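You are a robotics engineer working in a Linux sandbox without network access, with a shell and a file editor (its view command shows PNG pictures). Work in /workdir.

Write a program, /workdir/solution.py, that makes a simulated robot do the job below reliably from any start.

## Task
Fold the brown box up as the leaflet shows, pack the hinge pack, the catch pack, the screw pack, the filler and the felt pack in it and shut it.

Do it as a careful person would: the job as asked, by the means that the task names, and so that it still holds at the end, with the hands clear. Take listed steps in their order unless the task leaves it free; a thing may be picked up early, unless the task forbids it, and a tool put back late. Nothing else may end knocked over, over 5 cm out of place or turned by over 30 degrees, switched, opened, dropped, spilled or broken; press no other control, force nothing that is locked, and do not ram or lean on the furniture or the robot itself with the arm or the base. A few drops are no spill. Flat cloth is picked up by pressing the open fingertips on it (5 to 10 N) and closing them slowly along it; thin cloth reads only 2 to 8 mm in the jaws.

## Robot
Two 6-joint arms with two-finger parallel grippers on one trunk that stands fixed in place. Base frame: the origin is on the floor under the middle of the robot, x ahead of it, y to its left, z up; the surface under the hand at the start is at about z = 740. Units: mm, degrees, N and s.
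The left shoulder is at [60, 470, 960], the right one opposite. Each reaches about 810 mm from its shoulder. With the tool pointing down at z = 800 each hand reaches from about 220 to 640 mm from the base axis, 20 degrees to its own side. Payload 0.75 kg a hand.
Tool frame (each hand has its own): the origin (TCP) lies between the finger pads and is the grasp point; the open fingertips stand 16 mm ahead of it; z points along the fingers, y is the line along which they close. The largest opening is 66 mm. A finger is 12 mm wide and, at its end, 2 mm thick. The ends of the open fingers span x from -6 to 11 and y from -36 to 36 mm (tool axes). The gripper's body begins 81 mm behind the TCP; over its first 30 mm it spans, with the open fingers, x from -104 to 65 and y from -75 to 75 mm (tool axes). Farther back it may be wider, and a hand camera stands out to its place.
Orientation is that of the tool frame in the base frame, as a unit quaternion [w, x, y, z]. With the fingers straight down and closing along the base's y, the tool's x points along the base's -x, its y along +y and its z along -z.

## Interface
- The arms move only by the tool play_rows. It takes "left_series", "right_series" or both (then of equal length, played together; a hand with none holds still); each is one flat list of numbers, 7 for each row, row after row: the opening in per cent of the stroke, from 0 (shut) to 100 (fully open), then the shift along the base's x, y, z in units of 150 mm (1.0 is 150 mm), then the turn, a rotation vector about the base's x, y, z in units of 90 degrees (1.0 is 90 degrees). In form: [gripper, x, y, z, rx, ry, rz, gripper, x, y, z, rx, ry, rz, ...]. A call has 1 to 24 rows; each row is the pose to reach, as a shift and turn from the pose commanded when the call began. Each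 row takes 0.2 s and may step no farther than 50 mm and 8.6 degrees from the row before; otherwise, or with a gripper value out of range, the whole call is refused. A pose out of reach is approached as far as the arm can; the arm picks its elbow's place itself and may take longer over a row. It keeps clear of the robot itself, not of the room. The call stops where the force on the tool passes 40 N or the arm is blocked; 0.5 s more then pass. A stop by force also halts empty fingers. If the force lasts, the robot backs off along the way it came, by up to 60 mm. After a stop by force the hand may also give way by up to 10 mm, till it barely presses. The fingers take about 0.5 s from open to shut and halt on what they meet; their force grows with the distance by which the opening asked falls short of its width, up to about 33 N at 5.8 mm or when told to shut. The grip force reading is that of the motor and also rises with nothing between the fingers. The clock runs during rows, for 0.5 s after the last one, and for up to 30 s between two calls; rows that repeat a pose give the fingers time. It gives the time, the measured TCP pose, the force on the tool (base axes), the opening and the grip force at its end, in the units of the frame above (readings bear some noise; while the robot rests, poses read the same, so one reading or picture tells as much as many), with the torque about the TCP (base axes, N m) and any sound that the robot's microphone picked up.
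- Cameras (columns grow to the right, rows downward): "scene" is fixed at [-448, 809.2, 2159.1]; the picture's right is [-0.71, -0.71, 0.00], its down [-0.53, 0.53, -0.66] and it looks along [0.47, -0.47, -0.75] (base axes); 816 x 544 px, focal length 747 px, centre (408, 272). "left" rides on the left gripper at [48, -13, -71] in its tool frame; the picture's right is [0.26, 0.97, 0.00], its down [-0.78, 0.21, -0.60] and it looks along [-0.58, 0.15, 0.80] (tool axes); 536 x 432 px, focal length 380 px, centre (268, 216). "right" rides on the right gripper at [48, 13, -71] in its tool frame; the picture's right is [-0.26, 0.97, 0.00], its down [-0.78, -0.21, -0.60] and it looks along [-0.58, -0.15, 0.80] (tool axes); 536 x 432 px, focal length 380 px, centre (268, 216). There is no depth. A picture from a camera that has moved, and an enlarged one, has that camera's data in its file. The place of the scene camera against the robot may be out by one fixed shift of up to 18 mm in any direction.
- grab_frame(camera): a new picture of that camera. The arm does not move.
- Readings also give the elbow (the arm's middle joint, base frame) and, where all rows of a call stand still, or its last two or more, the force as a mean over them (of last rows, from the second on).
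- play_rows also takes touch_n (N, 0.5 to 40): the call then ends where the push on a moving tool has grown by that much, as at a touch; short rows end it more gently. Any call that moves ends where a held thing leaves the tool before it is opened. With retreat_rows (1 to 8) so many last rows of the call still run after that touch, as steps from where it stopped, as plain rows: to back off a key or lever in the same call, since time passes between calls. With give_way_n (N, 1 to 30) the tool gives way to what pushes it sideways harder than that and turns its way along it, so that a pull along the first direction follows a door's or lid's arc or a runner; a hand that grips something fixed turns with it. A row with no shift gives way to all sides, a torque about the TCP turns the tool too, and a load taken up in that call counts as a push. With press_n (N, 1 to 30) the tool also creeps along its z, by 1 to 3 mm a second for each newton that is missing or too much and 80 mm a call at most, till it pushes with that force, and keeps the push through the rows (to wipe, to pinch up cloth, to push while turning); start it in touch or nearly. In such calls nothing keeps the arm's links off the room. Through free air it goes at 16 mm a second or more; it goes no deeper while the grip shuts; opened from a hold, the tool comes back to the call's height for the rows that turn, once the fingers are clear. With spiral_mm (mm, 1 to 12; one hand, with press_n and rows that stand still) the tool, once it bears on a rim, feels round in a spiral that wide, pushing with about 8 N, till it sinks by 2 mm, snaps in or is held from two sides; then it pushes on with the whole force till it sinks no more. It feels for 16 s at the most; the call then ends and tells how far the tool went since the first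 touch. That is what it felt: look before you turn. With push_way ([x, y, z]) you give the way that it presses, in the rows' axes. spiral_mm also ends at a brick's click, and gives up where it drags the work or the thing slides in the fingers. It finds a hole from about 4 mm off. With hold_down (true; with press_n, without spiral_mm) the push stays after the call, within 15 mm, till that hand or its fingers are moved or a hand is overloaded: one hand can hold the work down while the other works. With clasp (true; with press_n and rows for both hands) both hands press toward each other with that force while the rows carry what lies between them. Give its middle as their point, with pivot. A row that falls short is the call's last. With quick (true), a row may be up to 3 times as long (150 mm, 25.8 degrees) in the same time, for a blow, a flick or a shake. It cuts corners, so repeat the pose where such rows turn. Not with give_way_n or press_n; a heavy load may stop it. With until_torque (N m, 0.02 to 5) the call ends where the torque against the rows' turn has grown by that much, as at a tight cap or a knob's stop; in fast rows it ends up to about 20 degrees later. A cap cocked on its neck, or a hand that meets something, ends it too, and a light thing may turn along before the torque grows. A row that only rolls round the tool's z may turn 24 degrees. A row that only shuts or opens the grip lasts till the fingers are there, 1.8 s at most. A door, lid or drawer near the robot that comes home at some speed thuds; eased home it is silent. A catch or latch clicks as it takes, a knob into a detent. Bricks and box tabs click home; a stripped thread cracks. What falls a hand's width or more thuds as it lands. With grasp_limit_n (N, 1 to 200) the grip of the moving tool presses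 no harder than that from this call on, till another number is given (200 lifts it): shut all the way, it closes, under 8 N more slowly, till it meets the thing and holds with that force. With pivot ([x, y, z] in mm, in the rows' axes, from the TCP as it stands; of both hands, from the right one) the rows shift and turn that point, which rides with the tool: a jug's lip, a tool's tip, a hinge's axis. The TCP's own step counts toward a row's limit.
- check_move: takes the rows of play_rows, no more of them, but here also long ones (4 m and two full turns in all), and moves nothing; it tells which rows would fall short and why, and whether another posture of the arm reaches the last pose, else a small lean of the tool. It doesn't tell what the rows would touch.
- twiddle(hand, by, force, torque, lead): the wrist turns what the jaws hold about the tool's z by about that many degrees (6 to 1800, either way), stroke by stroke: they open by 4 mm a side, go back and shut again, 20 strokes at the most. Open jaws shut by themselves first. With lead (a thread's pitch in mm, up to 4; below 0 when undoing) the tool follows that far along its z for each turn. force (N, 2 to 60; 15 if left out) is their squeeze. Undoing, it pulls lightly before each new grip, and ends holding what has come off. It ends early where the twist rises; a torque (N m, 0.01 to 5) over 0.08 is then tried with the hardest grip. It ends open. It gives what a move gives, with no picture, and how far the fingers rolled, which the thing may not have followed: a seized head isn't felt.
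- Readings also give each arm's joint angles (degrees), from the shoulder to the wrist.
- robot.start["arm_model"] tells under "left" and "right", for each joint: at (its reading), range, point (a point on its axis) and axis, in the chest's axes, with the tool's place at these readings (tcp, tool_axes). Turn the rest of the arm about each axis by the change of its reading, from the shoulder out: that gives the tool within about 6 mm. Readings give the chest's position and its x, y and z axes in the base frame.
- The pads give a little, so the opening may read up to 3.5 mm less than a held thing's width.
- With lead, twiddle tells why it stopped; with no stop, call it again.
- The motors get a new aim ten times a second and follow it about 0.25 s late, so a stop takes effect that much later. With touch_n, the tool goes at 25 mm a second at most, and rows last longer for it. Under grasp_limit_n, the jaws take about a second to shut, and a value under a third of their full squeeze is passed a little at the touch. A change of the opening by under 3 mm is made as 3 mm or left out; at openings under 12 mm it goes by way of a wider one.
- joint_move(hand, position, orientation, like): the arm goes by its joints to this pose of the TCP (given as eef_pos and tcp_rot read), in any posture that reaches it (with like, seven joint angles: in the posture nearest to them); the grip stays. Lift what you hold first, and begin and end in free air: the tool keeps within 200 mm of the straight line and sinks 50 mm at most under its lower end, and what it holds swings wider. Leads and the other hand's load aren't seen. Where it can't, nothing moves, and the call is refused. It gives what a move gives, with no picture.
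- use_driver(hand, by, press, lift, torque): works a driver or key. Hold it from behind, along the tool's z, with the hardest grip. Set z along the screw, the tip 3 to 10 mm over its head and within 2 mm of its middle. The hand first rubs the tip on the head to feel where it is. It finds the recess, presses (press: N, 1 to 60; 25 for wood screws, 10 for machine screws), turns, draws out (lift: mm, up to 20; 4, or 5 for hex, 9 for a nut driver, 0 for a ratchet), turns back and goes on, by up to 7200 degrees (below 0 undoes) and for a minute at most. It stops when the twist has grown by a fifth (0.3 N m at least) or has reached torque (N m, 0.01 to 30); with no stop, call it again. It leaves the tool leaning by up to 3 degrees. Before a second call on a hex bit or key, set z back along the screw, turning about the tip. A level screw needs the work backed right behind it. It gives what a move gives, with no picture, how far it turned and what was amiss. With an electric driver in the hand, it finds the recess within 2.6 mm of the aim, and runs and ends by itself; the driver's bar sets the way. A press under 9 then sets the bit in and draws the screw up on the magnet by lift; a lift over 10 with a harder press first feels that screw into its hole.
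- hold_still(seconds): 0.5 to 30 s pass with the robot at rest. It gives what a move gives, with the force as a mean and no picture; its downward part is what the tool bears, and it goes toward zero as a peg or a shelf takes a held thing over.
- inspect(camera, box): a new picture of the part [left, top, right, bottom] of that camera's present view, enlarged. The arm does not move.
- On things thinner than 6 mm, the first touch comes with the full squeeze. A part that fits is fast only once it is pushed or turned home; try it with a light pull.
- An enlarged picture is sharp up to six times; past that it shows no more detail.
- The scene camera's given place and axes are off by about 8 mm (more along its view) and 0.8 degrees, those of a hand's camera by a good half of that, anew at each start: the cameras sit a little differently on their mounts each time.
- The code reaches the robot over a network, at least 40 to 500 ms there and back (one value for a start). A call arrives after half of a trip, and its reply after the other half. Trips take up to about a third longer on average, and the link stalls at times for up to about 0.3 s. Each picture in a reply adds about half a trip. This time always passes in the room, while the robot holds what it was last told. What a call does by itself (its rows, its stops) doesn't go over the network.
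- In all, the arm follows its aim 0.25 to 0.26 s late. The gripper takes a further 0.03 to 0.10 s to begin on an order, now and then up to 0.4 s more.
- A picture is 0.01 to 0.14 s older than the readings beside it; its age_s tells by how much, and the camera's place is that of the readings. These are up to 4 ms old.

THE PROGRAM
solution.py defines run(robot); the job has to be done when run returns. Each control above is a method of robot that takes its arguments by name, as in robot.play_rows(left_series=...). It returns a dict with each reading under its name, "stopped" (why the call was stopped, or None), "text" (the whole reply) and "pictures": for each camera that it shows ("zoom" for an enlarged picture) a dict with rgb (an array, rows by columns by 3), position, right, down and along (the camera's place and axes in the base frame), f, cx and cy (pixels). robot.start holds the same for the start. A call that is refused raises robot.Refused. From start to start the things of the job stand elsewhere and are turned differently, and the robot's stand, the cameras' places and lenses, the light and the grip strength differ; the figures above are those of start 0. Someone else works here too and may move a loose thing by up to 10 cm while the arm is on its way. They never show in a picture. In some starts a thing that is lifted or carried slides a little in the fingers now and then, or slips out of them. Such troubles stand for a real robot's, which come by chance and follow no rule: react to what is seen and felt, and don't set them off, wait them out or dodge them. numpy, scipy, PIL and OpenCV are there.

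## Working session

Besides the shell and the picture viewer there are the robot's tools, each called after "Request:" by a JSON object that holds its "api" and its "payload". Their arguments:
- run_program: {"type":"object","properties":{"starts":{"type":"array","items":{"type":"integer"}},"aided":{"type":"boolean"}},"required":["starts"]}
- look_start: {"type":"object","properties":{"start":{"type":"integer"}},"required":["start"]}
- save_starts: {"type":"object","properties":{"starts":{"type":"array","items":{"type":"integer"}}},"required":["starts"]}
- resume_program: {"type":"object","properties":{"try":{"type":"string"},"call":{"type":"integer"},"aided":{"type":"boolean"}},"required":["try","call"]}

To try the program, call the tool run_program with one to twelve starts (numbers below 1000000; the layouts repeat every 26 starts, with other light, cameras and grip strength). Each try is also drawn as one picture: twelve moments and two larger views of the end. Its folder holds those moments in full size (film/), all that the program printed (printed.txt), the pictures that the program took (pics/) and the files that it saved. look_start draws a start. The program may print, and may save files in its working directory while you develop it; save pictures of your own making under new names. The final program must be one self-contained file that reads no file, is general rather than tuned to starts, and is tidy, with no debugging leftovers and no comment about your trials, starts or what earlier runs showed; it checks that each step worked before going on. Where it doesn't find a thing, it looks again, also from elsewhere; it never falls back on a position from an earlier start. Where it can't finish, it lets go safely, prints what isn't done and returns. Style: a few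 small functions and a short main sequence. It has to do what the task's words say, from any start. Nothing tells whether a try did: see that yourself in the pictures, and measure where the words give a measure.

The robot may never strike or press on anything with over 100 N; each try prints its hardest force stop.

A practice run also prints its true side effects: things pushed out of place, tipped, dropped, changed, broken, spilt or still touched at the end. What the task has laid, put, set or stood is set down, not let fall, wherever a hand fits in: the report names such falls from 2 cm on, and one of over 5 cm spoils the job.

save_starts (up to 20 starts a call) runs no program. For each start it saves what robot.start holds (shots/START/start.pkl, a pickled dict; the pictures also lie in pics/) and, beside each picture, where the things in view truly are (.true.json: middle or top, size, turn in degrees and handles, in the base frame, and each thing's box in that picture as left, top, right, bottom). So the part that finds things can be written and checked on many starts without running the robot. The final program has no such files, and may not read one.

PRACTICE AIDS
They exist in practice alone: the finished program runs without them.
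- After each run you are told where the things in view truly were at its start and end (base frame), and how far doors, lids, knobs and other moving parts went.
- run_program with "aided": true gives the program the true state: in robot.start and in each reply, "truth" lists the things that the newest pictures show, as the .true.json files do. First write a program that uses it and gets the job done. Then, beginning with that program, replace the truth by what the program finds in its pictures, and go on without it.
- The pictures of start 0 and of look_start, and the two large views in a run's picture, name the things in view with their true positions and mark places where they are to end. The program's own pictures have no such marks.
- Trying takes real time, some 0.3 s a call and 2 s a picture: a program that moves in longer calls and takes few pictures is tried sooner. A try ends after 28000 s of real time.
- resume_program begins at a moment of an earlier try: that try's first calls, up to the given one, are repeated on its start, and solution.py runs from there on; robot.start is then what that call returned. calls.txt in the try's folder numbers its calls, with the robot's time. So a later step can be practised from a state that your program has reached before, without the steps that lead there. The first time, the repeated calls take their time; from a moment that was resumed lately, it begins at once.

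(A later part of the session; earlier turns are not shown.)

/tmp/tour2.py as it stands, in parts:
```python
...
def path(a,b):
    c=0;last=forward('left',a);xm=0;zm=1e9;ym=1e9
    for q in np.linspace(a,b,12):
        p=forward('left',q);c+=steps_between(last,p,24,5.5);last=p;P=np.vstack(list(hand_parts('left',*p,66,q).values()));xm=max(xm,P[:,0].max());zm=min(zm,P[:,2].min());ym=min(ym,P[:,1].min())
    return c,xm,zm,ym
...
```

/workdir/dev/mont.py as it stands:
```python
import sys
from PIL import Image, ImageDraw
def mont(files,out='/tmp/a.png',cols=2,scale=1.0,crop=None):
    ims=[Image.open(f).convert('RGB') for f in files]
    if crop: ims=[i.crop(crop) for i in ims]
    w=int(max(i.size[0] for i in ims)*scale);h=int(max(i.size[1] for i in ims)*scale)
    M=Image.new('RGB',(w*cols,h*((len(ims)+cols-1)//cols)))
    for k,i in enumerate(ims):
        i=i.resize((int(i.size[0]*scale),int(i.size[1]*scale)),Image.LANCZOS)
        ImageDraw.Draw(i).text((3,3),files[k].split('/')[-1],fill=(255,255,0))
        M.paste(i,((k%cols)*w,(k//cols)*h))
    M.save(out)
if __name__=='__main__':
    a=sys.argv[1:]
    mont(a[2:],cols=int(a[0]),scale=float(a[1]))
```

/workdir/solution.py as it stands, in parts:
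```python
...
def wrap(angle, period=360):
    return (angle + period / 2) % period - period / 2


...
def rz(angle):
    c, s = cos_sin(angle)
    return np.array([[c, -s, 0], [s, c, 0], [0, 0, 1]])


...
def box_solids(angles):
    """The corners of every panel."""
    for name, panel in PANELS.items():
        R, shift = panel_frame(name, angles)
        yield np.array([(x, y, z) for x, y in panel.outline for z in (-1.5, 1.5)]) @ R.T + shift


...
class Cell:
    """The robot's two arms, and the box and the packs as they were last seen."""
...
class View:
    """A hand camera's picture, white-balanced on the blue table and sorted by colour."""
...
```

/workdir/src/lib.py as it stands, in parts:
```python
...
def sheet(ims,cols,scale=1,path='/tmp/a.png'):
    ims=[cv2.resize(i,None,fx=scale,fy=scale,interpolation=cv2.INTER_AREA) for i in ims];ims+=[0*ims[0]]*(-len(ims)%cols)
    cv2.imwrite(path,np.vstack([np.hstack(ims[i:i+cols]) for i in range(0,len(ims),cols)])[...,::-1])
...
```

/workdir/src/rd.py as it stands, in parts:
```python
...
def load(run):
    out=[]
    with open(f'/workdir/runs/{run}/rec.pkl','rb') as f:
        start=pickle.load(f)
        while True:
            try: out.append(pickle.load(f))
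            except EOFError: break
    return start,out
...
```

```bash
cd /workdir/runs/050_start12 && sed -n '/RESUMED/,$p' log.txt | grep -v "('side" | cut -c1-150; ls pics | tail -8; cd /workdir; python3 dev/mont.py 3 1 $(ls runs/050_start12/pics/*left.png | tail -3)
```

```text
RESUMED
143 LOOK 291 0.05 [407.8  -3.8] -0.4  | true [408.0, -7.0] 179.0 t0 
149 hold r tip [18.7 -0.8  2.7] err [-1.3 -0.8 -0.3] F [-5. -7. 25.] op 0.0 22.1 [409.0, -7.0] 179.0 t0 
-- 6 2 0 22
153 above tip [-163.    25.7    9.7] F [-1.  2.  2.] op 65.9 ang 0.1 tip-edge 9.61 [409.0, -6.0, 741.0]
154 table tip [-162.7   25.7    2.1] F [-4.  9. 10.] op 65.9 ang 0.1 tip-edge 1.98 [409.0, -6.0, 741.0]
155 edge tip [-161.1   24.8    2.1] F [-5.  6.  7.] op 65.9 ang 0.1 tip-edge 2.02 [409.0, -6.0, 741.0]
157 push tip [-151.8   23.8    2. ] F [-15.  10.   8.] op 66.2 ang 0.0 tip-edge 2.03 [409.0, -6.0, 741.0]
159 zero tip [-151.7   23.6    2. ] F [-14.  10.  11.] op 66.2 ang -0.0 tip-edge 1.99 [409.0, -6.0, 741.0]
160 up4 tip [-151.8   23.6    4.2] F [-10.   1.  -4.] op 65.9 ang 2.1 tip-edge 2.23 [409.0, -6.0, 741.0]
162 up6 tip [-151.4   23.8    5.1] F [-11.   1.  -4.] op 65.9 ang 3.0 tip-edge 2.27 [409.0, -6.0, 741.0]
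163 wait tip [-151.5   23.9    5.8] F [-11.   1.  -4.] op 65.9 ang 4.0 tip-edge 2.11 [409.0, -6.0, 741.0]
164 off tip [-161.2   23.8    5.3] F [ 2. -3. -3.] op 65.9 ang 1.3 tip-edge 4.05 [409.0, -7.0, 741.0]
-- 6 4 4 22
167 above tip [-163.2   25.2   11.1] F [-0. -0. -0.] op 65.9 ang 1.3 tip-edge 9.86 [409.0, -7.0, 741.0]
168 table tip [-163.2   24.5    2.2] F [-4. 12. 14.] op 65.9 ang 1.3 tip-edge 0.98 [409.0, -7.0, 741.0]
169 edge tip [-162.6   24.2    2. ] F [-8.  7. 11.] op 65.9 ang 1.3 tip-edge 0.75 [409.0, -7.0, 741.0]
170 push tip [-151.7   23.6    2.1] F [-14.   5.   9.] op 65.9 ang 1.1 tip-edge 1.06 [409.0, -6.0, 741.0]
171 zero tip [-151.5   23.6    2. ] F [-16.   8.  10.] op 66.2 ang 1.1 tip-edge 1.01 [409.0, -6.0, 741.0]
172 up4 tip [-151.5   23.6    4.1] F [-10.  -1.  -4.] op 65.9 ang 3.3 tip-edge 1.01 [409.0, -6.0, 741.0]
173 up6 tip [-151.2   23.7    4.8] F [-12.  -0.  -4.] op 66.2 ang 4.3 tip-edge 0.74 [409.0, -6.0, 741.0]
174 wait tip [-151.1   23.8    6. ] F [-11.   0.  -5.] op 65.9 ang 5.4 tip-edge 0.97 [409.0, -6.0, 741.0]
175 off tip [-159.5   22.9    5.1] F [ 2. -2. -4.] op 65.9 ang 1.1 tip-edge 4.10 [409.0, -7.0, 741.0]
-- 6 4 4 30
179 above tip [-162.1   24.8   11.9] F [ 0. -1. -3.] op 65.9 ang 1.1 tip-edge 10.92 [409.0, -7.0, 741.0]
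180 table tip [-162.8   25.4    2.2] F [-2.  6. 10.] op 65.9 ang 1.1 tip-edge 1.13 [409.0, -7.0, 741.0]
181 edge tip [-162.    25.1    2.1] F [-8.  9. 13.] op 65.9 ang 1.1 tip-edge 1.12 [409.0, -7.0, 741.0]
182 push tip [-151.1   24.2    2. ] F [-22.  10.  11.] op 66.2 ang 1.0 tip-edge 1.09 [409.0, -7.0, 741.0]
183 zero tip [-151.1   24.1    1.9] F [-23.  12.  10.] op 66.2 ang 1.0 tip-edge 1.02 [409.0, -7.0, 741.0]
184 up4 tip [-150.8   24.4    2.3] F [-20.  -0.  -3.] op 66.2 ang 1.2 tip-edge 1.15 [409.0, -7.0, 741.0]
185 up6 tip [-151.    24.3    2.8] F [-19.   0.  -4.] op 66.2 ang 1.9 tip-edge 1.01 [409.0, -7.0, 741.0]
186 wait tip [-151.    24.1    3.5] F [-19.   3.  -3.] op 66.2 ang 2.8 tip-edge 0.89 [409.0, -7.0, 741.0]
187 off tip [-160.9   24.3    5.3] F [ 1. -1. -3.] op 65.9 ang 1.2 tip-edge 4.18 [410.0, -7.0, 741.0]
-- 0 4 4 22
191 above tip [-163.6   25.7   11.8] F [ 1. -4. -2.] op 65.9 ang 1.2 tip-edge 10.66 [410.0, -7.0, 741.0]
192 table tip [-162.8   26.1    3.9] F [-6.  9. 14.] op 65.1 ang 1.2 tip-edge 2.78 [410.0, -7.0, 741.0]
193 edge tip [-158.   22.    4.] F [-6.  6. 11.] op 65.1 ang 1.2 tip-edge 2.87 [410.0, -7.0, 741.0]
194 push tip [-151.    22.2    3.3] F [-14.   6.   7.] op 65.9 ang 0.8 tip-edge 2.59 [410.0, -7.0, 741.0]
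195 zero tip [-150.9   22.2    3.3] F [-16.   6.   6.] op 65.9 ang 0.8 tip-edge 2.57 [410.0, -7.0, 741.0]
196 up4 tip [-150.7   22.4    3.5] F [-15.  -1.  -2.] op 66.2 ang 0.9 tip-edge 2.68 [410.0, -7.0, 741.0]
197 up6 tip [-150.7   22.4    5.2] F [-15.  -1.  -3.] op 66.2 ang 2.8 tip-edge 2.63 [410.0, -7.0, 741.0]
198 wait tip [-150.5   22.4    6. ] F [-13.  -1.  -3.] op 66.2 ang 3.6 tip-edge 2.64 [410.0, -7.0, 741.0]
199 off tip [-160.7   25.4    3.5] F [ 2. -2. -3.] op 65.9 ang 1.1 tip-edge 2.44 [410.0, -7.0, 741.0]
-- 12 4 4 22
203 above tip [-163.1   25.5    9. ] F [-1.  3.  1.] op 65.9 ang 1.1 tip-edge 8.00 [410.0, -7.0, 741.0]
204 table tip [-162.4   25.1    2.3] F [-3.  6. 10.] op 65.9 ang 1.1 tip-edge 1.24 [410.0, -7.0, 741.0]
205 edge tip [-161.3   24.9    2.4] F [-8.  6.  9.] op 65.9 ang 1.1 tip-edge 1.36 [410.0, -7.0, 741.0]
206 push tip [-151.    24.6    2.4] F [-12.   7.   5.] op 65.9 ang 1.0 tip-edge 1.44 [410.0, -7.0, 741.0]
207 zero tip [-150.8   24.7    2.3] F [-14.   8.  10.] op 65.9 ang 0.9 tip-edge 1.47 [410.0, -7.0, 741.0]
208 up4 tip [-150.6   24.9    2.5] F [-11.   1.  -4.] op 65.9 ang 1.1 tip-edge 1.46 [410.0, -7.0, 741.0]
209 up6 tip [-150.6   24.8    4.8] F [-10.   1.  -5.] op 65.9 ang 3.9 tip-edge 1.20 [410.0, -7.0, 741.0]
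210 wait tip [-150.5   24.6    5.8] F [-10.   0.  -5.] op 65.9 ang 4.9 tip-edge 1.26 [410.0, -7.0, 741.0]
211 off tip [-163.1   24.9    4.8] F [ 2. -2. -3.] op 65.9 ang 1.3 tip-edge 3.60 [410.0, -7.0, 741.0]
-- 6 7 7 28
215 above tip [-164.2   23.7   11.6] F [ 1. -1. -0.] op 65.9 ang 1.3 tip-edge 10.40 [410.0, -7.0, 741.0]
216 table tip [-164.7   26.8    1.9] F [-5. 11. 16.] op 65.9 ang 1.3 tip-edge 0.72 [410.0, -7.0, 741.0]
217 edge tip [-164.6   27.4    1.9] F [-11.  15.  20.] op 65.9 ang 1.3 tip-edge 0.63 [410.0, -7.0, 741.0]
218 push tip [-150.7   25.     1.8] F [-17.   9.  10.] op 66.2 ang 1.1 tip-edge 0.75 [410.0, -7.0, 741.0]
219 zero tip [-150.6   24.9    1.6] F [-20.  12.  17.] op 66.2 ang 1.0 tip-edge 0.69 [410.0, -7.0, 741.0]
220 up4 tip [-150.1   25.2    2.2] F [-13.   2.  -5.] op 66.2 ang 1.3 tip-edge 1.01 [410.0, -7.0, 741.0]
221 up6 tip [-150.4   25.1    3. ] F [-14.   1.  -4.] op 66.2 ang 2.2 tip-edge 0.91 [410.0, -7.0, 741.0]
222 wait tip [-150.3   25.1    4.2] F [-14.   1.  -4.] op 66.2 ang 3.4 tip-edge 1.05 [410.0, -7.0, 741.0]
223 off tip [-160.3   25.8    3.8] F [ 2. -3. -2.] op 65.9 ang 1.3 tip-edge 2.59 [410.0, -7.0, 741.0]
-- -6 4 4 26
227 above tip [-164.1   27.1   11. ] F [ 2. -3. -2.] op 65.9 ang 1.3 tip-edge 9.81 [410.0, -7.0, 741.0]
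228 table tip [-161.5   22.9   10.3] F [-8. 13. 21.] op 64.8 ang 1.3 tip-edge 9.12 [410.0, -7.0, 741.0]
229 edge tip [-158.9   20.    10.1] F [-10.  11.  20.] op 64.4 ang 1.3 tip-edge 8.93 [410.0, -7.0, 741.0]
230 push tip [-131.4   21.1    8.4] F [-5.  0.  7.] op 65.5 ang 1.3 tip-edge 7.16 [410.0, -7.0, 741.0]
231 zero tip [-127.9   22.3    8. ] F [-4.  1.  6.] op 65.5 ang 1.3 tip-edge 6.78 [410.0, -7.0, 741.0]
232 up4 tip [-122.3   23.1   14.2] F [ 1. -2. -2.] op 65.9 ang 1.3 tip-edge 13.01 [410.0, -7.0, 741.0]
233 up6 tip [-123.3   23.9   16.4] F [ 2. -3. -2.] op 65.9 ang 1.3 tip-edge 15.14 [410.0, -7.0, 741.0]
234 wait tip [-123.3   24.2   16.7] F [ 3. -3. -2.] op 65.9 ang 1.3 tip-edge 15.51 [409.0, -7.0, 741.0]
235 off tip [-152.8   24.4    9.5] F [ 5. -2.  2.] op 65.9 ang 1.2 tip-edge 8.41 [409.0, -6.0, 741.0]
STOPPED end
175_right.json
175_right.png
189_left.json
189_left.png
192_left.json
192_left.png
195_left.json
195_left.png
```

View /tmp/a.png

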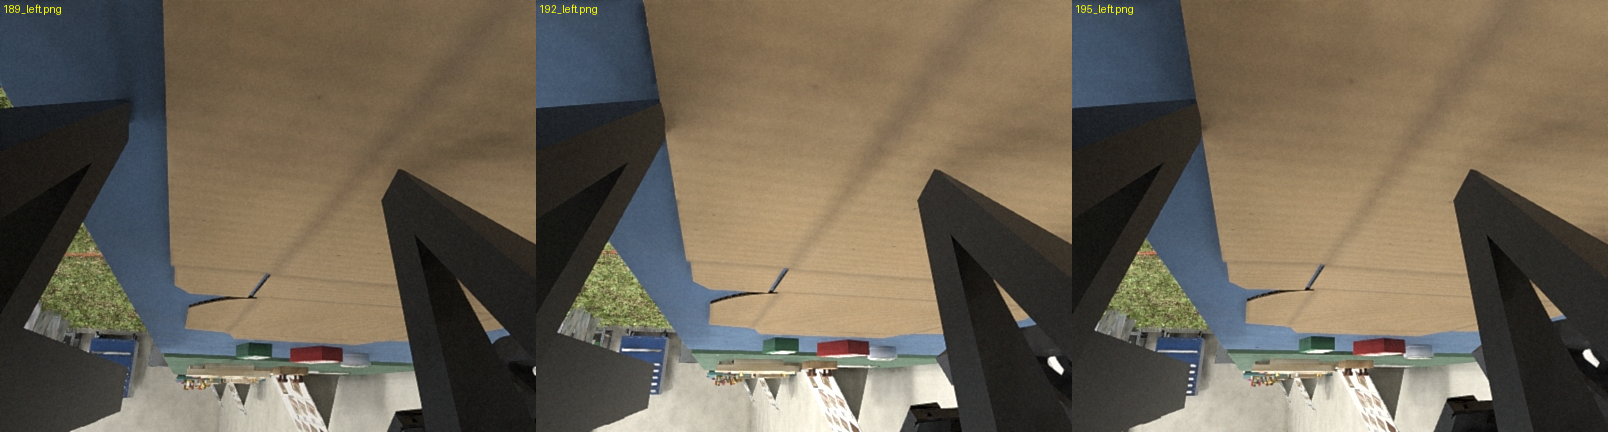

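```bash
cd /workdir/runs && sed -n '/STEP roll/,$p' 049_start0/log.txt | sed 's/ear[+-][+-]=[0-9]* *//g' | cut -c1-190 | head -30; echo; sed -n '/STEP roll/,/STEP fold the ..wing/p' 049_start1/log.txt | sed 's/ear[+-][+-]=[0-9]* *//g; s/side[+-]=[0-9]* *//g' | cut -c1-170; grep -h ODD 049_*/log.txt | cut -c1-150 | grep -v "robot's body"
```

```text
373 STEP roll the front wall
376 hold r tip [  1.3 -42.8   3.3] err [1.3 2.2 0.3] F [-0. -4. 21.] op 0.0 26.0 [401.0, 2.0] 2.0 t0 side+=90 side-=90 
381 front l tip [ -1.6 213.6   0.7] err [-1.6  1.1  0.4] F [-8. 20.  2.] op 66.1 1.2 [402.0, 2.0] 2.0 t0 side+=90
383 front l tip [ -0.1 125.8  95.6] err [-0.1 -0.4  6.5] F [-3.  3.  1.] op 65.7 0.2 [403.0, 3.0] 2.0 t0 inner=11 top=50 front=45 side-=90 side+=89 
384 front l tip [ -0.7 219.5  35. ] err [-0.7 -1.2  2.8] F [ 0. -0.  1.] op 65.7 0.1 [403.0, 3.0] 2.0 t0 inner=1 top=25 front=14 side-=90 side+=89 
385 under l tip [ -1.7 199.9   8.4] err [-1.7 -0.1  1.4] F [-2.  1.  2.] op 0.0 23.5 [403.0, 3.0] 2.0 t0 inner=1 top=25 front=14 side-=90 side+=89 
386 front l tip [ -0.3 104.7  90.8] err [-0.3  0.7  2.8] F [-3.  5.  2.] op 0.0 22.9 [403.0, 3.0] 2.0 t0 inner=5 top=40 front=70 side-=90
387 roll 25 l tip [-2.5 91.9 85.6] err [-2.5 -4.8  5.5] F [-2.  3.  3.] op 16.1 0.4 [403.0, 3.0] 2.0 t0 inner=7 top=46 front=78 side-=90
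388 roll 50 l tip [-2.3 90.1 73.2] err [-2.3 -6.   4.4] F [-4.  2.  4.] op 43.5 1.2 [403.0, 3.0] 2.0 t0 inner=10 top=53 front=83 side-=90
389 roll 75 l tip [-2.1 87.1 60.8] err [-2.1 -2.9  1.6] F [-3.  2.  4.] op 51.3 0.4 [403.0, 3.0] 2.0 t0 inner=11 top=70 front=84 side-=90
390 roll 100 l tip [-1.9 83.7 47. ] err [-1.9  0.6 -0.4] F [-3.  1.  3.] op 47.5 0.5 [403.0, 3.0] 2.0 t0 top=90 inner=10 front=87 side-=90
391 roll 125 l tip [-0.9 85.2 34.3] err [-0.9  0.9  2.1] F [-2.  3.  6.] op 47.1 0.1 [403.0, 3.0] 2.0 t0 inner=25 top=97 front=88 side-=90
392 roll 150 l tip [ 0.2 90.9 19.4] err [ 0.2 -3.4  4.5] F [ 1. -3.  5.] op 47.3 0.3 [403.0, 3.0] 2.0 t0 inner=45 front=88 top=97 side-=90
393 low l tip [ 0.3 92.6 16.8] err [ 0.3 -5.4  6.8] F [ 1. -3.  6.] op 44.6 0.5 [403.0, 3.0] 2.0 t0 inner=50 front=89 top=97 side-=90
395 closed l tip [ 0.  93.7 15.9] err [ 0.  -4.3  5.9] F [-3.  0. 11.] op 20.7 29.6 [403.0, 3.0] 2.0 t0 inner=72 front=89 top=90 side-=90
396 eased l tip [ 0.  93.8 15.9] err [ 0.  -4.2  5.9] F [-2.  0. 10.] op 21.1 14.5 [403.0, 3.0] 2.0 t0 inner=73 front=89 top=90 side-=90
396 TROUBLE roll the front wall the rolled wall is not between the fingers
405 LOOK 805 0.52 [ 392.2 -106.8] -11.7 back=-6 side+=90 side-=88 -18 | true [403.0, 7.0] 3.0 t0 top=55 inner=38 front=51
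410 LOOK 810 0.48 [ 398.5 -103.8] -3.4 back=-40 side+=92 -6 -30 side-=92 | true [403.0, 7.0] 3.0 t0 inner=38 top=55 front=51 
415 LOOK 817 0.59 [ 383.  -108.5] -21.2 front=6 back=-10 lid=80 side+=90 wing+=48 side-=92 | true [403.0, 7.0] 3.0 t0 inner=38 top=55 
STOPPED the box is not to be made out

331 STEP roll the front wall
337 hold r tip [  1.4 -46.2   3.3] err [ 1.4 -1.2  0.3] F [-3. -3. 23.] op 0.0 24.8 [402.0, -12.0] 177.0 t0 
340 front l tip [ -0.7 211.5   1.5] err [-0.7 -1.   1.2] F [-5. 15.  8.] op 66.1 0.0 [402.0, -12.0] 177.0 t0 
342 front l tip [ -0.2 127.4  91.3] err [-0.2  1.2  2.2] F [-2.  3.  1.] op 65.9 0.1 [403.0, -12.0] 177.0 t0 inner=6 top=7 front=70 
343 front l tip [ -0.7 220.5  30.7] err [-0.7 -0.1 -1.5] F [ 0. -1.  1.] op 65.9 0.0 [403.0, -12.0] 177.0 t0 inner=1 top=1 front=32 
344 under l tip [ -3.9 201.5   4.9] err [-3.9  1.5 -2.1] F [-3.  1.  1.] op 0.0 25.3 [403.0, -12.0] 177.0 t0 front=24 
345 front l tip [ -1.4 105.6  86.8] err [-1.4  1.6 -1.2] F [-2.  4.  1.] op 0.0 25.9 [403.0, -12.0] 177.0 t0 inner=4 top=4 front=86 
346 roll 25 l tip [-1.7 93.3 82.4] err [-1.7 -3.4  2.4] F [-3.  4.  6.] op 16.4 0.5 [403.0, -11.0] 177.0 t0 inner=12 top=17 front=90 
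347 roll 50 l tip [-2.  92.1 70.1] err [-2.  -4.   1.3] F [-4.  2.  5.] op 44.1 0.7 [403.0, -11.0] 177.0 t0 inner=13 top=40 front=91 
348 roll 75 l tip [-1.9 88.  58.1] err [-1.9 -1.9 -1. ] F [-3.  3.  5.] op 50.6 1.4 [403.0, -11.0] 177.0 t0 top=65 inner=12 front=90 
349 roll 100 l tip [-1.4 85.1 44.6] err [-1.4  1.9 -2.9] F [-4.  4.  6.] op 44.7 0.1 [403.0, -11.0] 177.0 t0 top=92 inner=12 front=90 
350 roll 125 l tip [ 0.3 85.4 33. ] err [0.3 1.1 0.8] F [0. 0. 6.] op 44.9 0.4 [403.0, -11.0] 177.0 t0 top=98 inner=28 front=90 
351 roll 150 l tip [-1.1 92.6 14.9] err [-1.1 -1.7 -0. ] F [ 2. -4.  4.] op 45.1 1.1 [403.0, -11.0] 177.0 t0 front=90 inner=52 top=98 
352 low l tip [-1.3 95.5 10. ] err [-1.3 -2.5  0. ] F [ 2. -3.  4.] op 45.1 0.8 [403.0, -11.0] 177.0 t0 front=90 inner=58 top=98 
354 closed l tip [-1.4 98.9  9.7] err [-1.4  0.9 -0.3] F [-2.  1. 11.] op 8.2 32.9 [403.0, -11.0] 177.0 t0 front=90 inner=110 top=70 
355 eased l tip [-1.4 98.9  9.7] err [-1.4  0.9 -0.3] F [-4.  2.  6.] op 8.4 14.1 [403.0, -11.0] 177.0 t0 front=90 inner=110 top=70 
ODD 681.0 ['heard: click, click']
362 pressed r tip [-72.7  95.1  57.5] err [ 1.3 -1.9 -0.5] F [ 1.  0. 33.] op 0.0 24.0 [403.0, -11.0] 177.0 t1 front=90 inner=99 top=81 
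363 squeezed l tip [-1.2 99.4  8.4] err [-1.2  1.4 -1.6] F [-1. -1.  8.] op 8.2 33.0 [403.0, -11.0] 177.0 t1 front=90 inner=98 top=83 
364 squeezed l tip [-1.1 99.8  8. ] err [-1.1  1.8 -2. ] F [-2.  2.  2.] op 20.2 0.0 [403.0, -11.0] 177.0 t0 front=90 inner=85 top=94 
365 squeezed l tip [-1.1 99.7  7.7] err [-1.1  1.7 -2.3] F [-1.  1.  4.] op 8.2 32.9 [403.0, -10.0] 177.0 t0 inner=86 front=90 top=94 
heard heard: click, click
375 LOOK 703 0.09 [411.2  -6. ] -2.0 front=90 top=90 inner=90 wing-=8 | true [403.0, -10.0] 177.0 t0 top=93 front=90 
375 STEP move the box
378 pinched l tip [-0.  97.7 25. ] err [-0.  -0.3 -0. ] F [-2.  0.  5.] op 8.4 32.4 [403.0, -12.0] 177.0 t0 front=90 inner=87 top=93 
379 dragged l tip [ 0.9 97.8 25.9] err [ 0.9 -0.2  0.9] F [ 3. -4. -2.] op 8.4 32.8 [393.0, 5.0] 179.0 t0 front=90 inner=87 top=93 
387 LOOK 724 0.08 [400.5   9.5] 0.0 front=90 top=90 inner=90 wing-=8 -32 | true [393.0, 5.0] 179.0 t0 top=92 front=90 inner=87 
387 STEP raise the lid
390 pinched l tip [-0.1 99.4 24.1] err [-0.1  1.4 -0.9] F [-2.  2.  6.] op 8.4 33.3 [393.0, 6.0] 179.0 t0 front=90 inner=88 top=92 
392 tilted l tip [  0.5 102.3  25.1] err [ 0.5  1.2 -0.3] F [ 3. -2. -1.] op 8.4 33.0 [393.0, 7.0] 179.0 t6 front=90 inner=89 top=92 lid=-2
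394 flap r tip [  -3.2 -354.1   55.5] err [-3.2  6.1 -1.5] F [ 2. -1.  0.] op 0.0 25.6 [393.0, 11.0] 179.0 t3 front=90 inner=92 top=88 lid=-1 
394 TROUBLE raise the lid the lid's flap is not between the fingers
403 LOOK 756 0.09 [400.2  15.8] -0.4 front=92 top=90 inner=90 wing-=8 -32 | true [393.0, 11.0] 179.0 t0 top=88 front=90 inner=92 
403 STEP raise the lid
407 pinched l tip [-1.9 98.8 24.7] err [-1.9  0.8 -0.3] F [-4.  2.  3.] op 8.4 32.4 [393.0, 11.0] 179.0 t0 inner=93 front=90 top=88 
409 tilted l tip [  1.1 101.6  27.7] err [1.1 0.5 2.3] F [ 2. -2. -2.] op 8.4 32.8 [395.0, 12.0] 179.0 t6 inner=93 front=90 top=88 lid=-2
411 flap r tip [  -3.8 -355.4   56.2] err [-3.8  4.8 -0.8] F [-1.  3.  3.] op 2.1 32.6 [397.0, 13.0] 179.0 t6 flap=20 inner=93 front=90 top=87 lid=1 
417 hold l tip [  0.8 -25.9   3.7] err [ 0.8 -0.9  0.7] F [-1.  0. 20.] op 0.0 23.3 [399.0, 7.0] 179.0 t0 flap=15 back=6 inner=93 front=90 top=86
418 up 17 r tip [  -1.7 -353.    75. ] err [-1.7  4.  -1.4] F [ 1.  6. -5.] op 1.9 32.6 [399.0, 7.0] 179.0 t0 flap=10 back=11 inner=93 front=90 top=86
419 up 17 r tip [  -2.2 -352.7   76.7] err [-2.2  4.3  0.2] F [ 3.  8. -5.] op 1.9 32.2 [399.0, 7.0] 179.0 t0 flap=10 back=11 inner=93 front=90 top=86
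420 up 22 r tip [  -1.7 -345.9   96.1] err [-1.7  3.5 -2.6] F [ 2.  7. -6.] op 1.9 32.3 [399.0, 7.0] 179.0 t0 flap=9 back=15 inner=93 front=90 top=86
421 up 28 r tip [  -1.6 -334.3  121.6] err [-1.6  3.6 -2.5] F [ 1.  9. -8.] op 1.9 33.1 [399.0, 7.0] 179.0 t0 flap=8 back=20 inner=93 front=90 top=86
422 up 35 r tip [  -1.8 -318.3  148.2] err [-1.8  2.9 -3.8] F [-1.  6. -9.] op 1.9 32.7 [399.0, 6.0] 179.0 t0 flap=8 back=27 inner=93 front=90 top=86
423 up 45 r tip [  -1.5 -289.1  184. ] err [-1.5  2.6 -3.8] F [  1.   6. -11.] op 1.9 33.2 [399.0, 6.0] 179.0 t0 flap=8 back=37 inner=93 front=90 top=86
424 up 55 r tip [  -2.7 -253.9  214.4] err [-2.7  2.6 -3.6] F [-2.  3. -8.] op 1.9 33.3 [398.0, 6.0] 179.0 t0 flap=8 back=48 inner=93 front=90 top=86
425 up 70 r tip [  -2.8 -193.4  246.8] err [-2.8  1.8 -3.9] F [ -3.   0. -13.] op 1.9 32.8 [398.0, 5.0] 179.0 t0 flap=8 back=64 inner=93 front=90 top=86
426 up 80 r tip [  -2.6 -147.7  258.5] err [-2.6  0.5 -4.8] F [ -5.  -4. -13.] op 1.9 33.2 [398.0, 5.0] 179.0 t0 back=75 inner=93 front=90 top=86
427 up 90 r tip [  -2.  -100.4  261.9] err [-2.  -1.1 -5.7] F [ -6.  -7. -13.] op 1.9 33.3 [398.0, 5.0] 179.0 t0 flap=-9 back=87 inner=93 front=90 top=86
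428 down 70 r tip [  -2.1 -190.8  246.8] err [-2.1  4.4 -3.9] F [ 2.  6. -5.] op 1.9 32.7 [399.0, 5.0] 179.0 t0 flap=8 back=66 inner=93 front=90 top=86
429 down 55 r tip [  -0.5 -252.6  216.2] err [-0.5  3.9 -1.8] F [ 2.  5. -5.] op 1.9 32.9 [399.0, 5.0] 179.0 t0 flap=8 back=52 inner=93 front=90 top=86
430 down 40 r tip [   0.5 -303.6  171. ] err [0.5 3.7 0.5] F [ 1.  7. -4.] op 1.9 32.9 [399.0, 5.0] 179.0 t0 flap=8 back=38 inner=93 front=90 top=86
431 down 25 r tip [   0.2 -341.   113.8] err [0.2 2.9 2.3] F [ 3.  8. -2.] op 1.9 33.2 [399.0, 5.0] 179.0 t0 flap=9 back=25 inner=93 front=90 top=86
432 down 15 r tip [  -0.4 -357.2   69.9] err [-0.4  2.5  3. ] F [-1.  8.  0.] op 1.9 33.0 [399.0, 5.0] 179.0 t0 flap=12 back=14 inner=93 front=90 top=86
433 down 12 r tip [  -0.6 -360.7   54.7] err [-0.6  2.6  2.1] F [-2.  7.  1.] op 1.9 33.2 [399.0, 5.0] 179.0 t0 flap=15 back=11 inner=93 front=90 top=86
436 laid r tip [  -0.9 -405.7   97.8] err [-0.9  0.2  0.3] F [-0.  0. -2.] op 50.2 0.1 [398.0, 5.0] 179.0 t0 back=13 inner=93 front=90 top=86
441 hold r tip [   1.3 -190.3    4. ] err [ 1.3 -0.3  1. ] F [ 1.  2. 13.] op 0.0 19.0 [398.0, 5.0] 179.0 t0 inner=93 front=90 top=86
442 flat r tip [   1.2 -190.2    4. ] err [ 1.2 -0.2  1. ] F [ 1.  3. 12.] op 0.0 19.5 [398.0, 5.0] 179.0 t0 inner=93 front=90 top=86
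443 rest r tip [   0.  -191.6  122.8] err [ 0.  -1.6 -0.2] F [-0. -1. -1.] op 0.0 19.1 [398.0, 5.0] 179.0 t0 inner=93 front=90 top=86 
449 LOOK 844 0.09 [405.8  10.5] -0.1 front=92 top=90 inner=90 wing-=8 -36 | true [398.0, 6.0] 179.0 t0 lid=-1 top=86 front=90 inner=93 
449 STEP move the box
453 pinched l tip [ 2.1 98.5 26.3] err [2.1 0.5 1.3] F [ 1.  0. 14.] op 8.4 32.8 [398.0, 6.0] 179.0 t0 inner=94 front=90 top=87 
454 dragged l tip [ 0.3 97.2 26.5] err [ 0.3 -0.8  1.5] F [ 4. -2. -2.] op 8.4 32.9 [386.0, 139.0] 179.0 t0 inner=94 front=90 top=87 
462 LOOK 868 0.05 [391.5 145. ] -0.4 front=92 top=90 inner=90 wing-=8 -44 -44 | true [386.0, 140.0] 179.0 t0 top=86 front=90 inner=93 lid=-2
462 STEP fold the ('wing', -1)
ODD 681.0 ['heard: click, click']
ODD 219.9 ['stopped in row 3 (right hand): the held thing left the tool; the commanded pose is now the measured one']
```

```bash
cd /workdir/src && cat >> lib.py <<'E'
def looks(run):
    """replays a run offline up to its end and gives, for each fit_box call, (call, cell before, views, truth, result)"""
    import os,copy
    sys.path.insert(0,'/workdir/src');from rd import load
    start,C=load(run);g={};exec(compile(open(f'/workdir/runs/{run}/solution.py').read(),'s','exec'),g)
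    class R:
        Refused=type('Refused',(Exception,),{})
        def __init__(s): s.start=start;s.i=0;s.truth=start.get('truth');s.raw=[]
        def __getattr__(s,n):
            def call(**k):
                if s.i>=len(C): raise SystemExit
                s.i+=1;r=C[s.i-1][2]
                if isinstance(r,str): raise s.Refused(r)
                s.truth=r.get('truth') or s.truth;return r
            return call
    robot=R();g['Rec']=lambda *a:robot;g['REC']=robot;g['log']=g['print']=lambda *a:None;out=[];V=g['View'].__init__;F=g['fit_box'];raw=[]
    def init(s,arm,reading,picture):
        V(s,arm,reading,picture);s.raw=(arm.hand,reading,picture);raw.append((robot.i,*s.raw,(arm.offset,arm.shift,arm.lens),{t['name']:t for t in robot.truth or []}))
    def fit(cell,views,*a):
        before=(cell.centre,cell.yaw,dict(cell.angles));u=F(cell,views,*a)
        out.append(dict(call=robot.i,before=before,after=(cell.centre,cell.yaw,dict(cell.angles)),u=u,raw=[v.raw for v in views],cal={h:(a.offset,a.shift,a.lens) for h,a in cell.arms.items()},truth={t['name']:t for t in robot.truth or []},mirror=isinstance(cell.robot,g['Mirror'])));return u
    g['View'].__init__=init;g['fit_box']=fit
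    try: g['run'](robot)
    except SystemExit: pass
    return out,raw
def cached(run):
    import os;f=f'/tmp/looks_{run}.pkl'
    if not os.path.exists(f): pickle.dump(looks(run),open(f,'wb'))
    return pickle.load(open(f,'rb'))
def revive(L):
    class Robot: pass
    R=Robot();R.start=L['raw'][0][1];cell=Cell(R);cell.centre,cell.yaw,cell.angles=L['before'];cell.angles=dict(cell.angles)
    for h,a in cell.arms.items(): a.offset,a.shift,a.lens=L['cal'][h]
    return cell,[View(cell.arms[h],r,p) for h,r,p in L['raw']]
def overlay(cell,v,rgb,masks=False):
    im=rgb.copy()
    if masks: im=(im*.5).astype(np.uint8);im[v.card]=(200,140,60);im[v.table]=(40,80,200)
    for c in box_solids(cell.angles):
        s=(c@rz(cell.yaw).T+cell.centre-v.eye)@v.axes;px=v.middle+v.f*s[:,:2]/np.maximum(s[:,2:],10)
        cv2.polylines(im,[np.int32(16*px[1::2])],True,(0,255,0),1,cv2.LINE_AA,4)
    return im
E
cat > /tmp/v1.py <<'E'
exec(open('/workdir/src/lib.py').read())
L,raw=cached('049_start1')
for l in L: b=l['truth']['brown box'];print(l['call'],round(l['u'],2),l['after'][0][:2]-b['centre'][:2],round(wrap(l['after'][1]-b['yaw']+180),1),b['centre'],b['size'])
ims=[]
for l in L:
    if l['call'] in (375,462):
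        cell,V=revive(l);cell.centre,cell.yaw,cell.angles=l['after']
        for v,r in zip(V,l['raw']): ims+=[overlay(cell,v,r[2]['rgb'])]
        ims+=[overlay(cell,V[0],l['raw'][0][2]['rgb'],True)]
sheet(ims,3)
E
python3 /tmp/v1.py
```

```text
151 0.08 [7.1 5.9] 0.2 [407.0, 13.0, 741.0] [203.0, 203.0, 3.0]
160 0.09 [6.8 4.5] 0.6 [407.0, -8.0, 742.0] [203.0, 203.0, 3.0]
169 0.08 [7.2 5. ] 1.0 [405.0, -8.0, 742.0] [203.0, 203.0, 3.0]
178 0.08 [7.5 5.2] 0.6 [403.0, -9.0, 742.0] [203.0, 203.0, 3.0]
213 0.08 [6.5 5.5] 1.0 [410.0, -8.0, 741.0] [203.0, 203.0, 3.0]
222 0.09 [6.5 4.2] 0.4 [406.0, -9.0, 742.0] [203.0, 203.0, 3.0]
231 0.09 [6.5 5.2] 0.8 [405.0, -10.0, 741.0] [203.0, 203.0, 3.0]
264 0.08 [6.2 4.2] 0.3 [405.0, -11.0, 741.0] [203.0, 203.0, 3.0]
279 0.08 [7.8 4.5] 0.3 [404.0, -11.0, 742.0] [203.0, 203.0, 3.0]
296 0.09 [7.2 5.8] 0.3 [404.0, -12.0, 742.0] [203.0, 203.0, 3.0]
313 0.09 [7. 5.] 0.2 [402.0, -13.0, 742.0] [203.0, 203.0, 3.0]
331 0.08 [8.  5.5] 0.9 [401.0, -12.0, 741.0] [203.0, 203.0, 3.0]
375 0.09 [8.2 4. ] 1.0 [403.0, -10.0, 742.0] [203.0, 203.0, 3.0]
387 0.08 [7.5 4.5] 1.0 [393.0, 5.0, 741.0] [203.0, 203.0, 3.0]
403 0.09 [7.2 4.8] 0.6 [393.0, 11.0, 742.0] [203.0, 203.0, 3.0]
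449 0.09 [7.8 4.5] 0.9 [398.0, 6.0, 741.0] [203.0, 203.0, 3.0]
462 0.05 [5.5 5. ] 0.6 [386.0, 140.0, 741.0] [203.0, 203.0, 3.0]
489 0.05 [6.  5.8] 0.7 [387.0, 139.0, 741.0] [203.0, 203.0, 3.0]
501 0.05 [6.8 4.8] 0.8 [378.0, 140.0, 741.0] [203.0, 203.0, 3.0]
529 0.09 [6.2 5.2] 1.1 [391.0, 142.0, 741.0] [203.0, 203.0, 3.0]
544 0.12 [5.5 5.2] 1.0 [404.0, 136.0, 741.0] [203.0, 203.0, 3.0]
575 0.1 [6.  4.8] 0.8 [401.0, 136.0, 741.0] [203.0, 203.0, 3.0]
```

View /tmp/a.png

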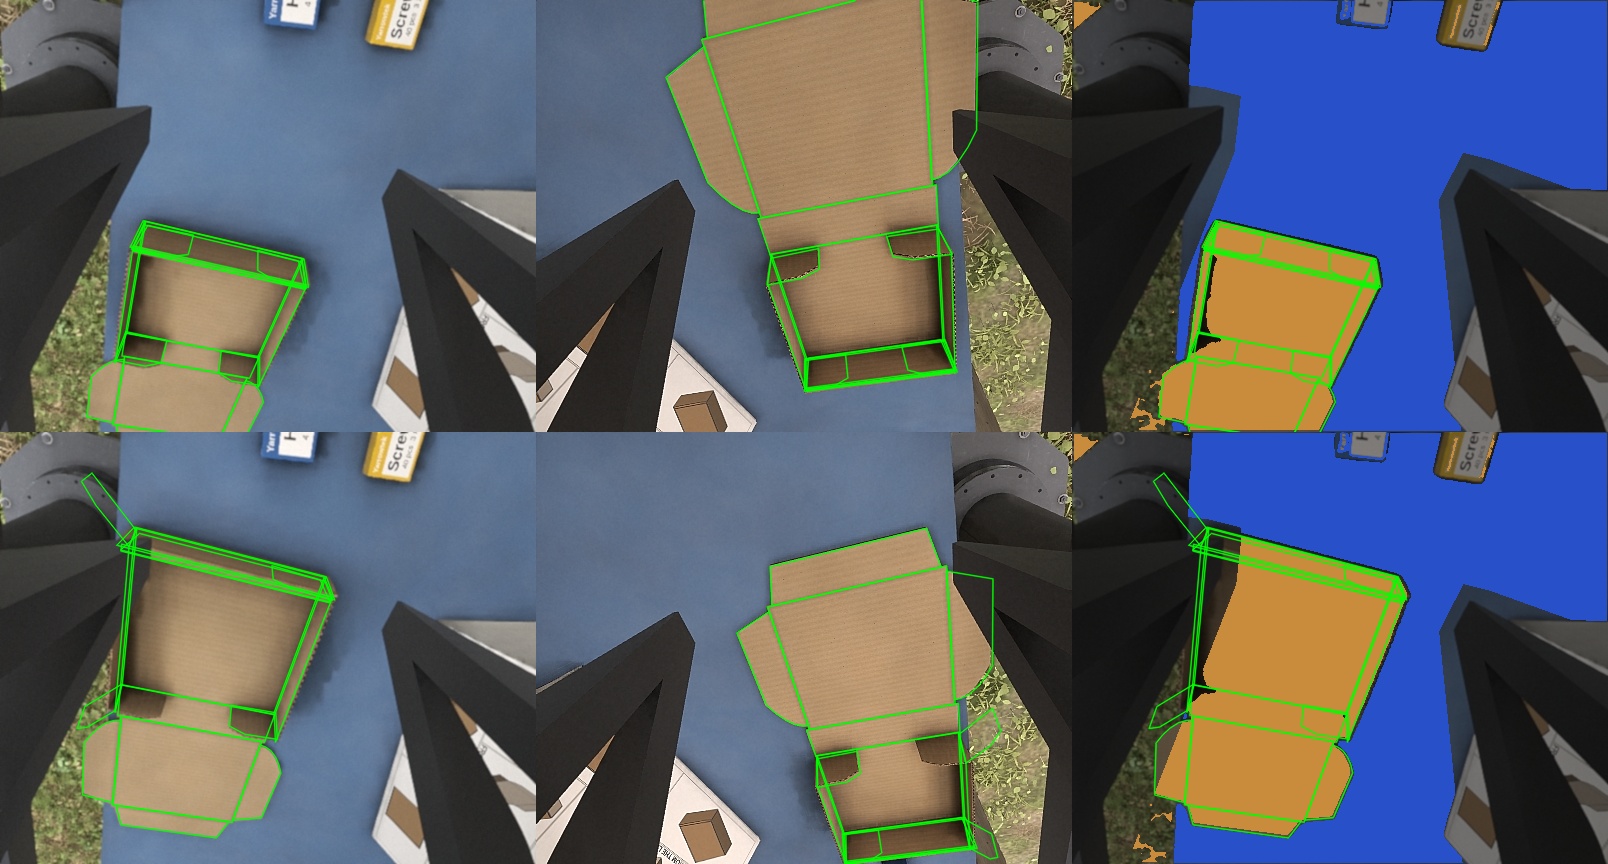

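```bash
cd /workdir && python3 dev/mont.py 5 0.4 $(for i in $(seq 0 19); do echo shots/$i/pics/000_scene.png; done)
```

```text
(no output)
```

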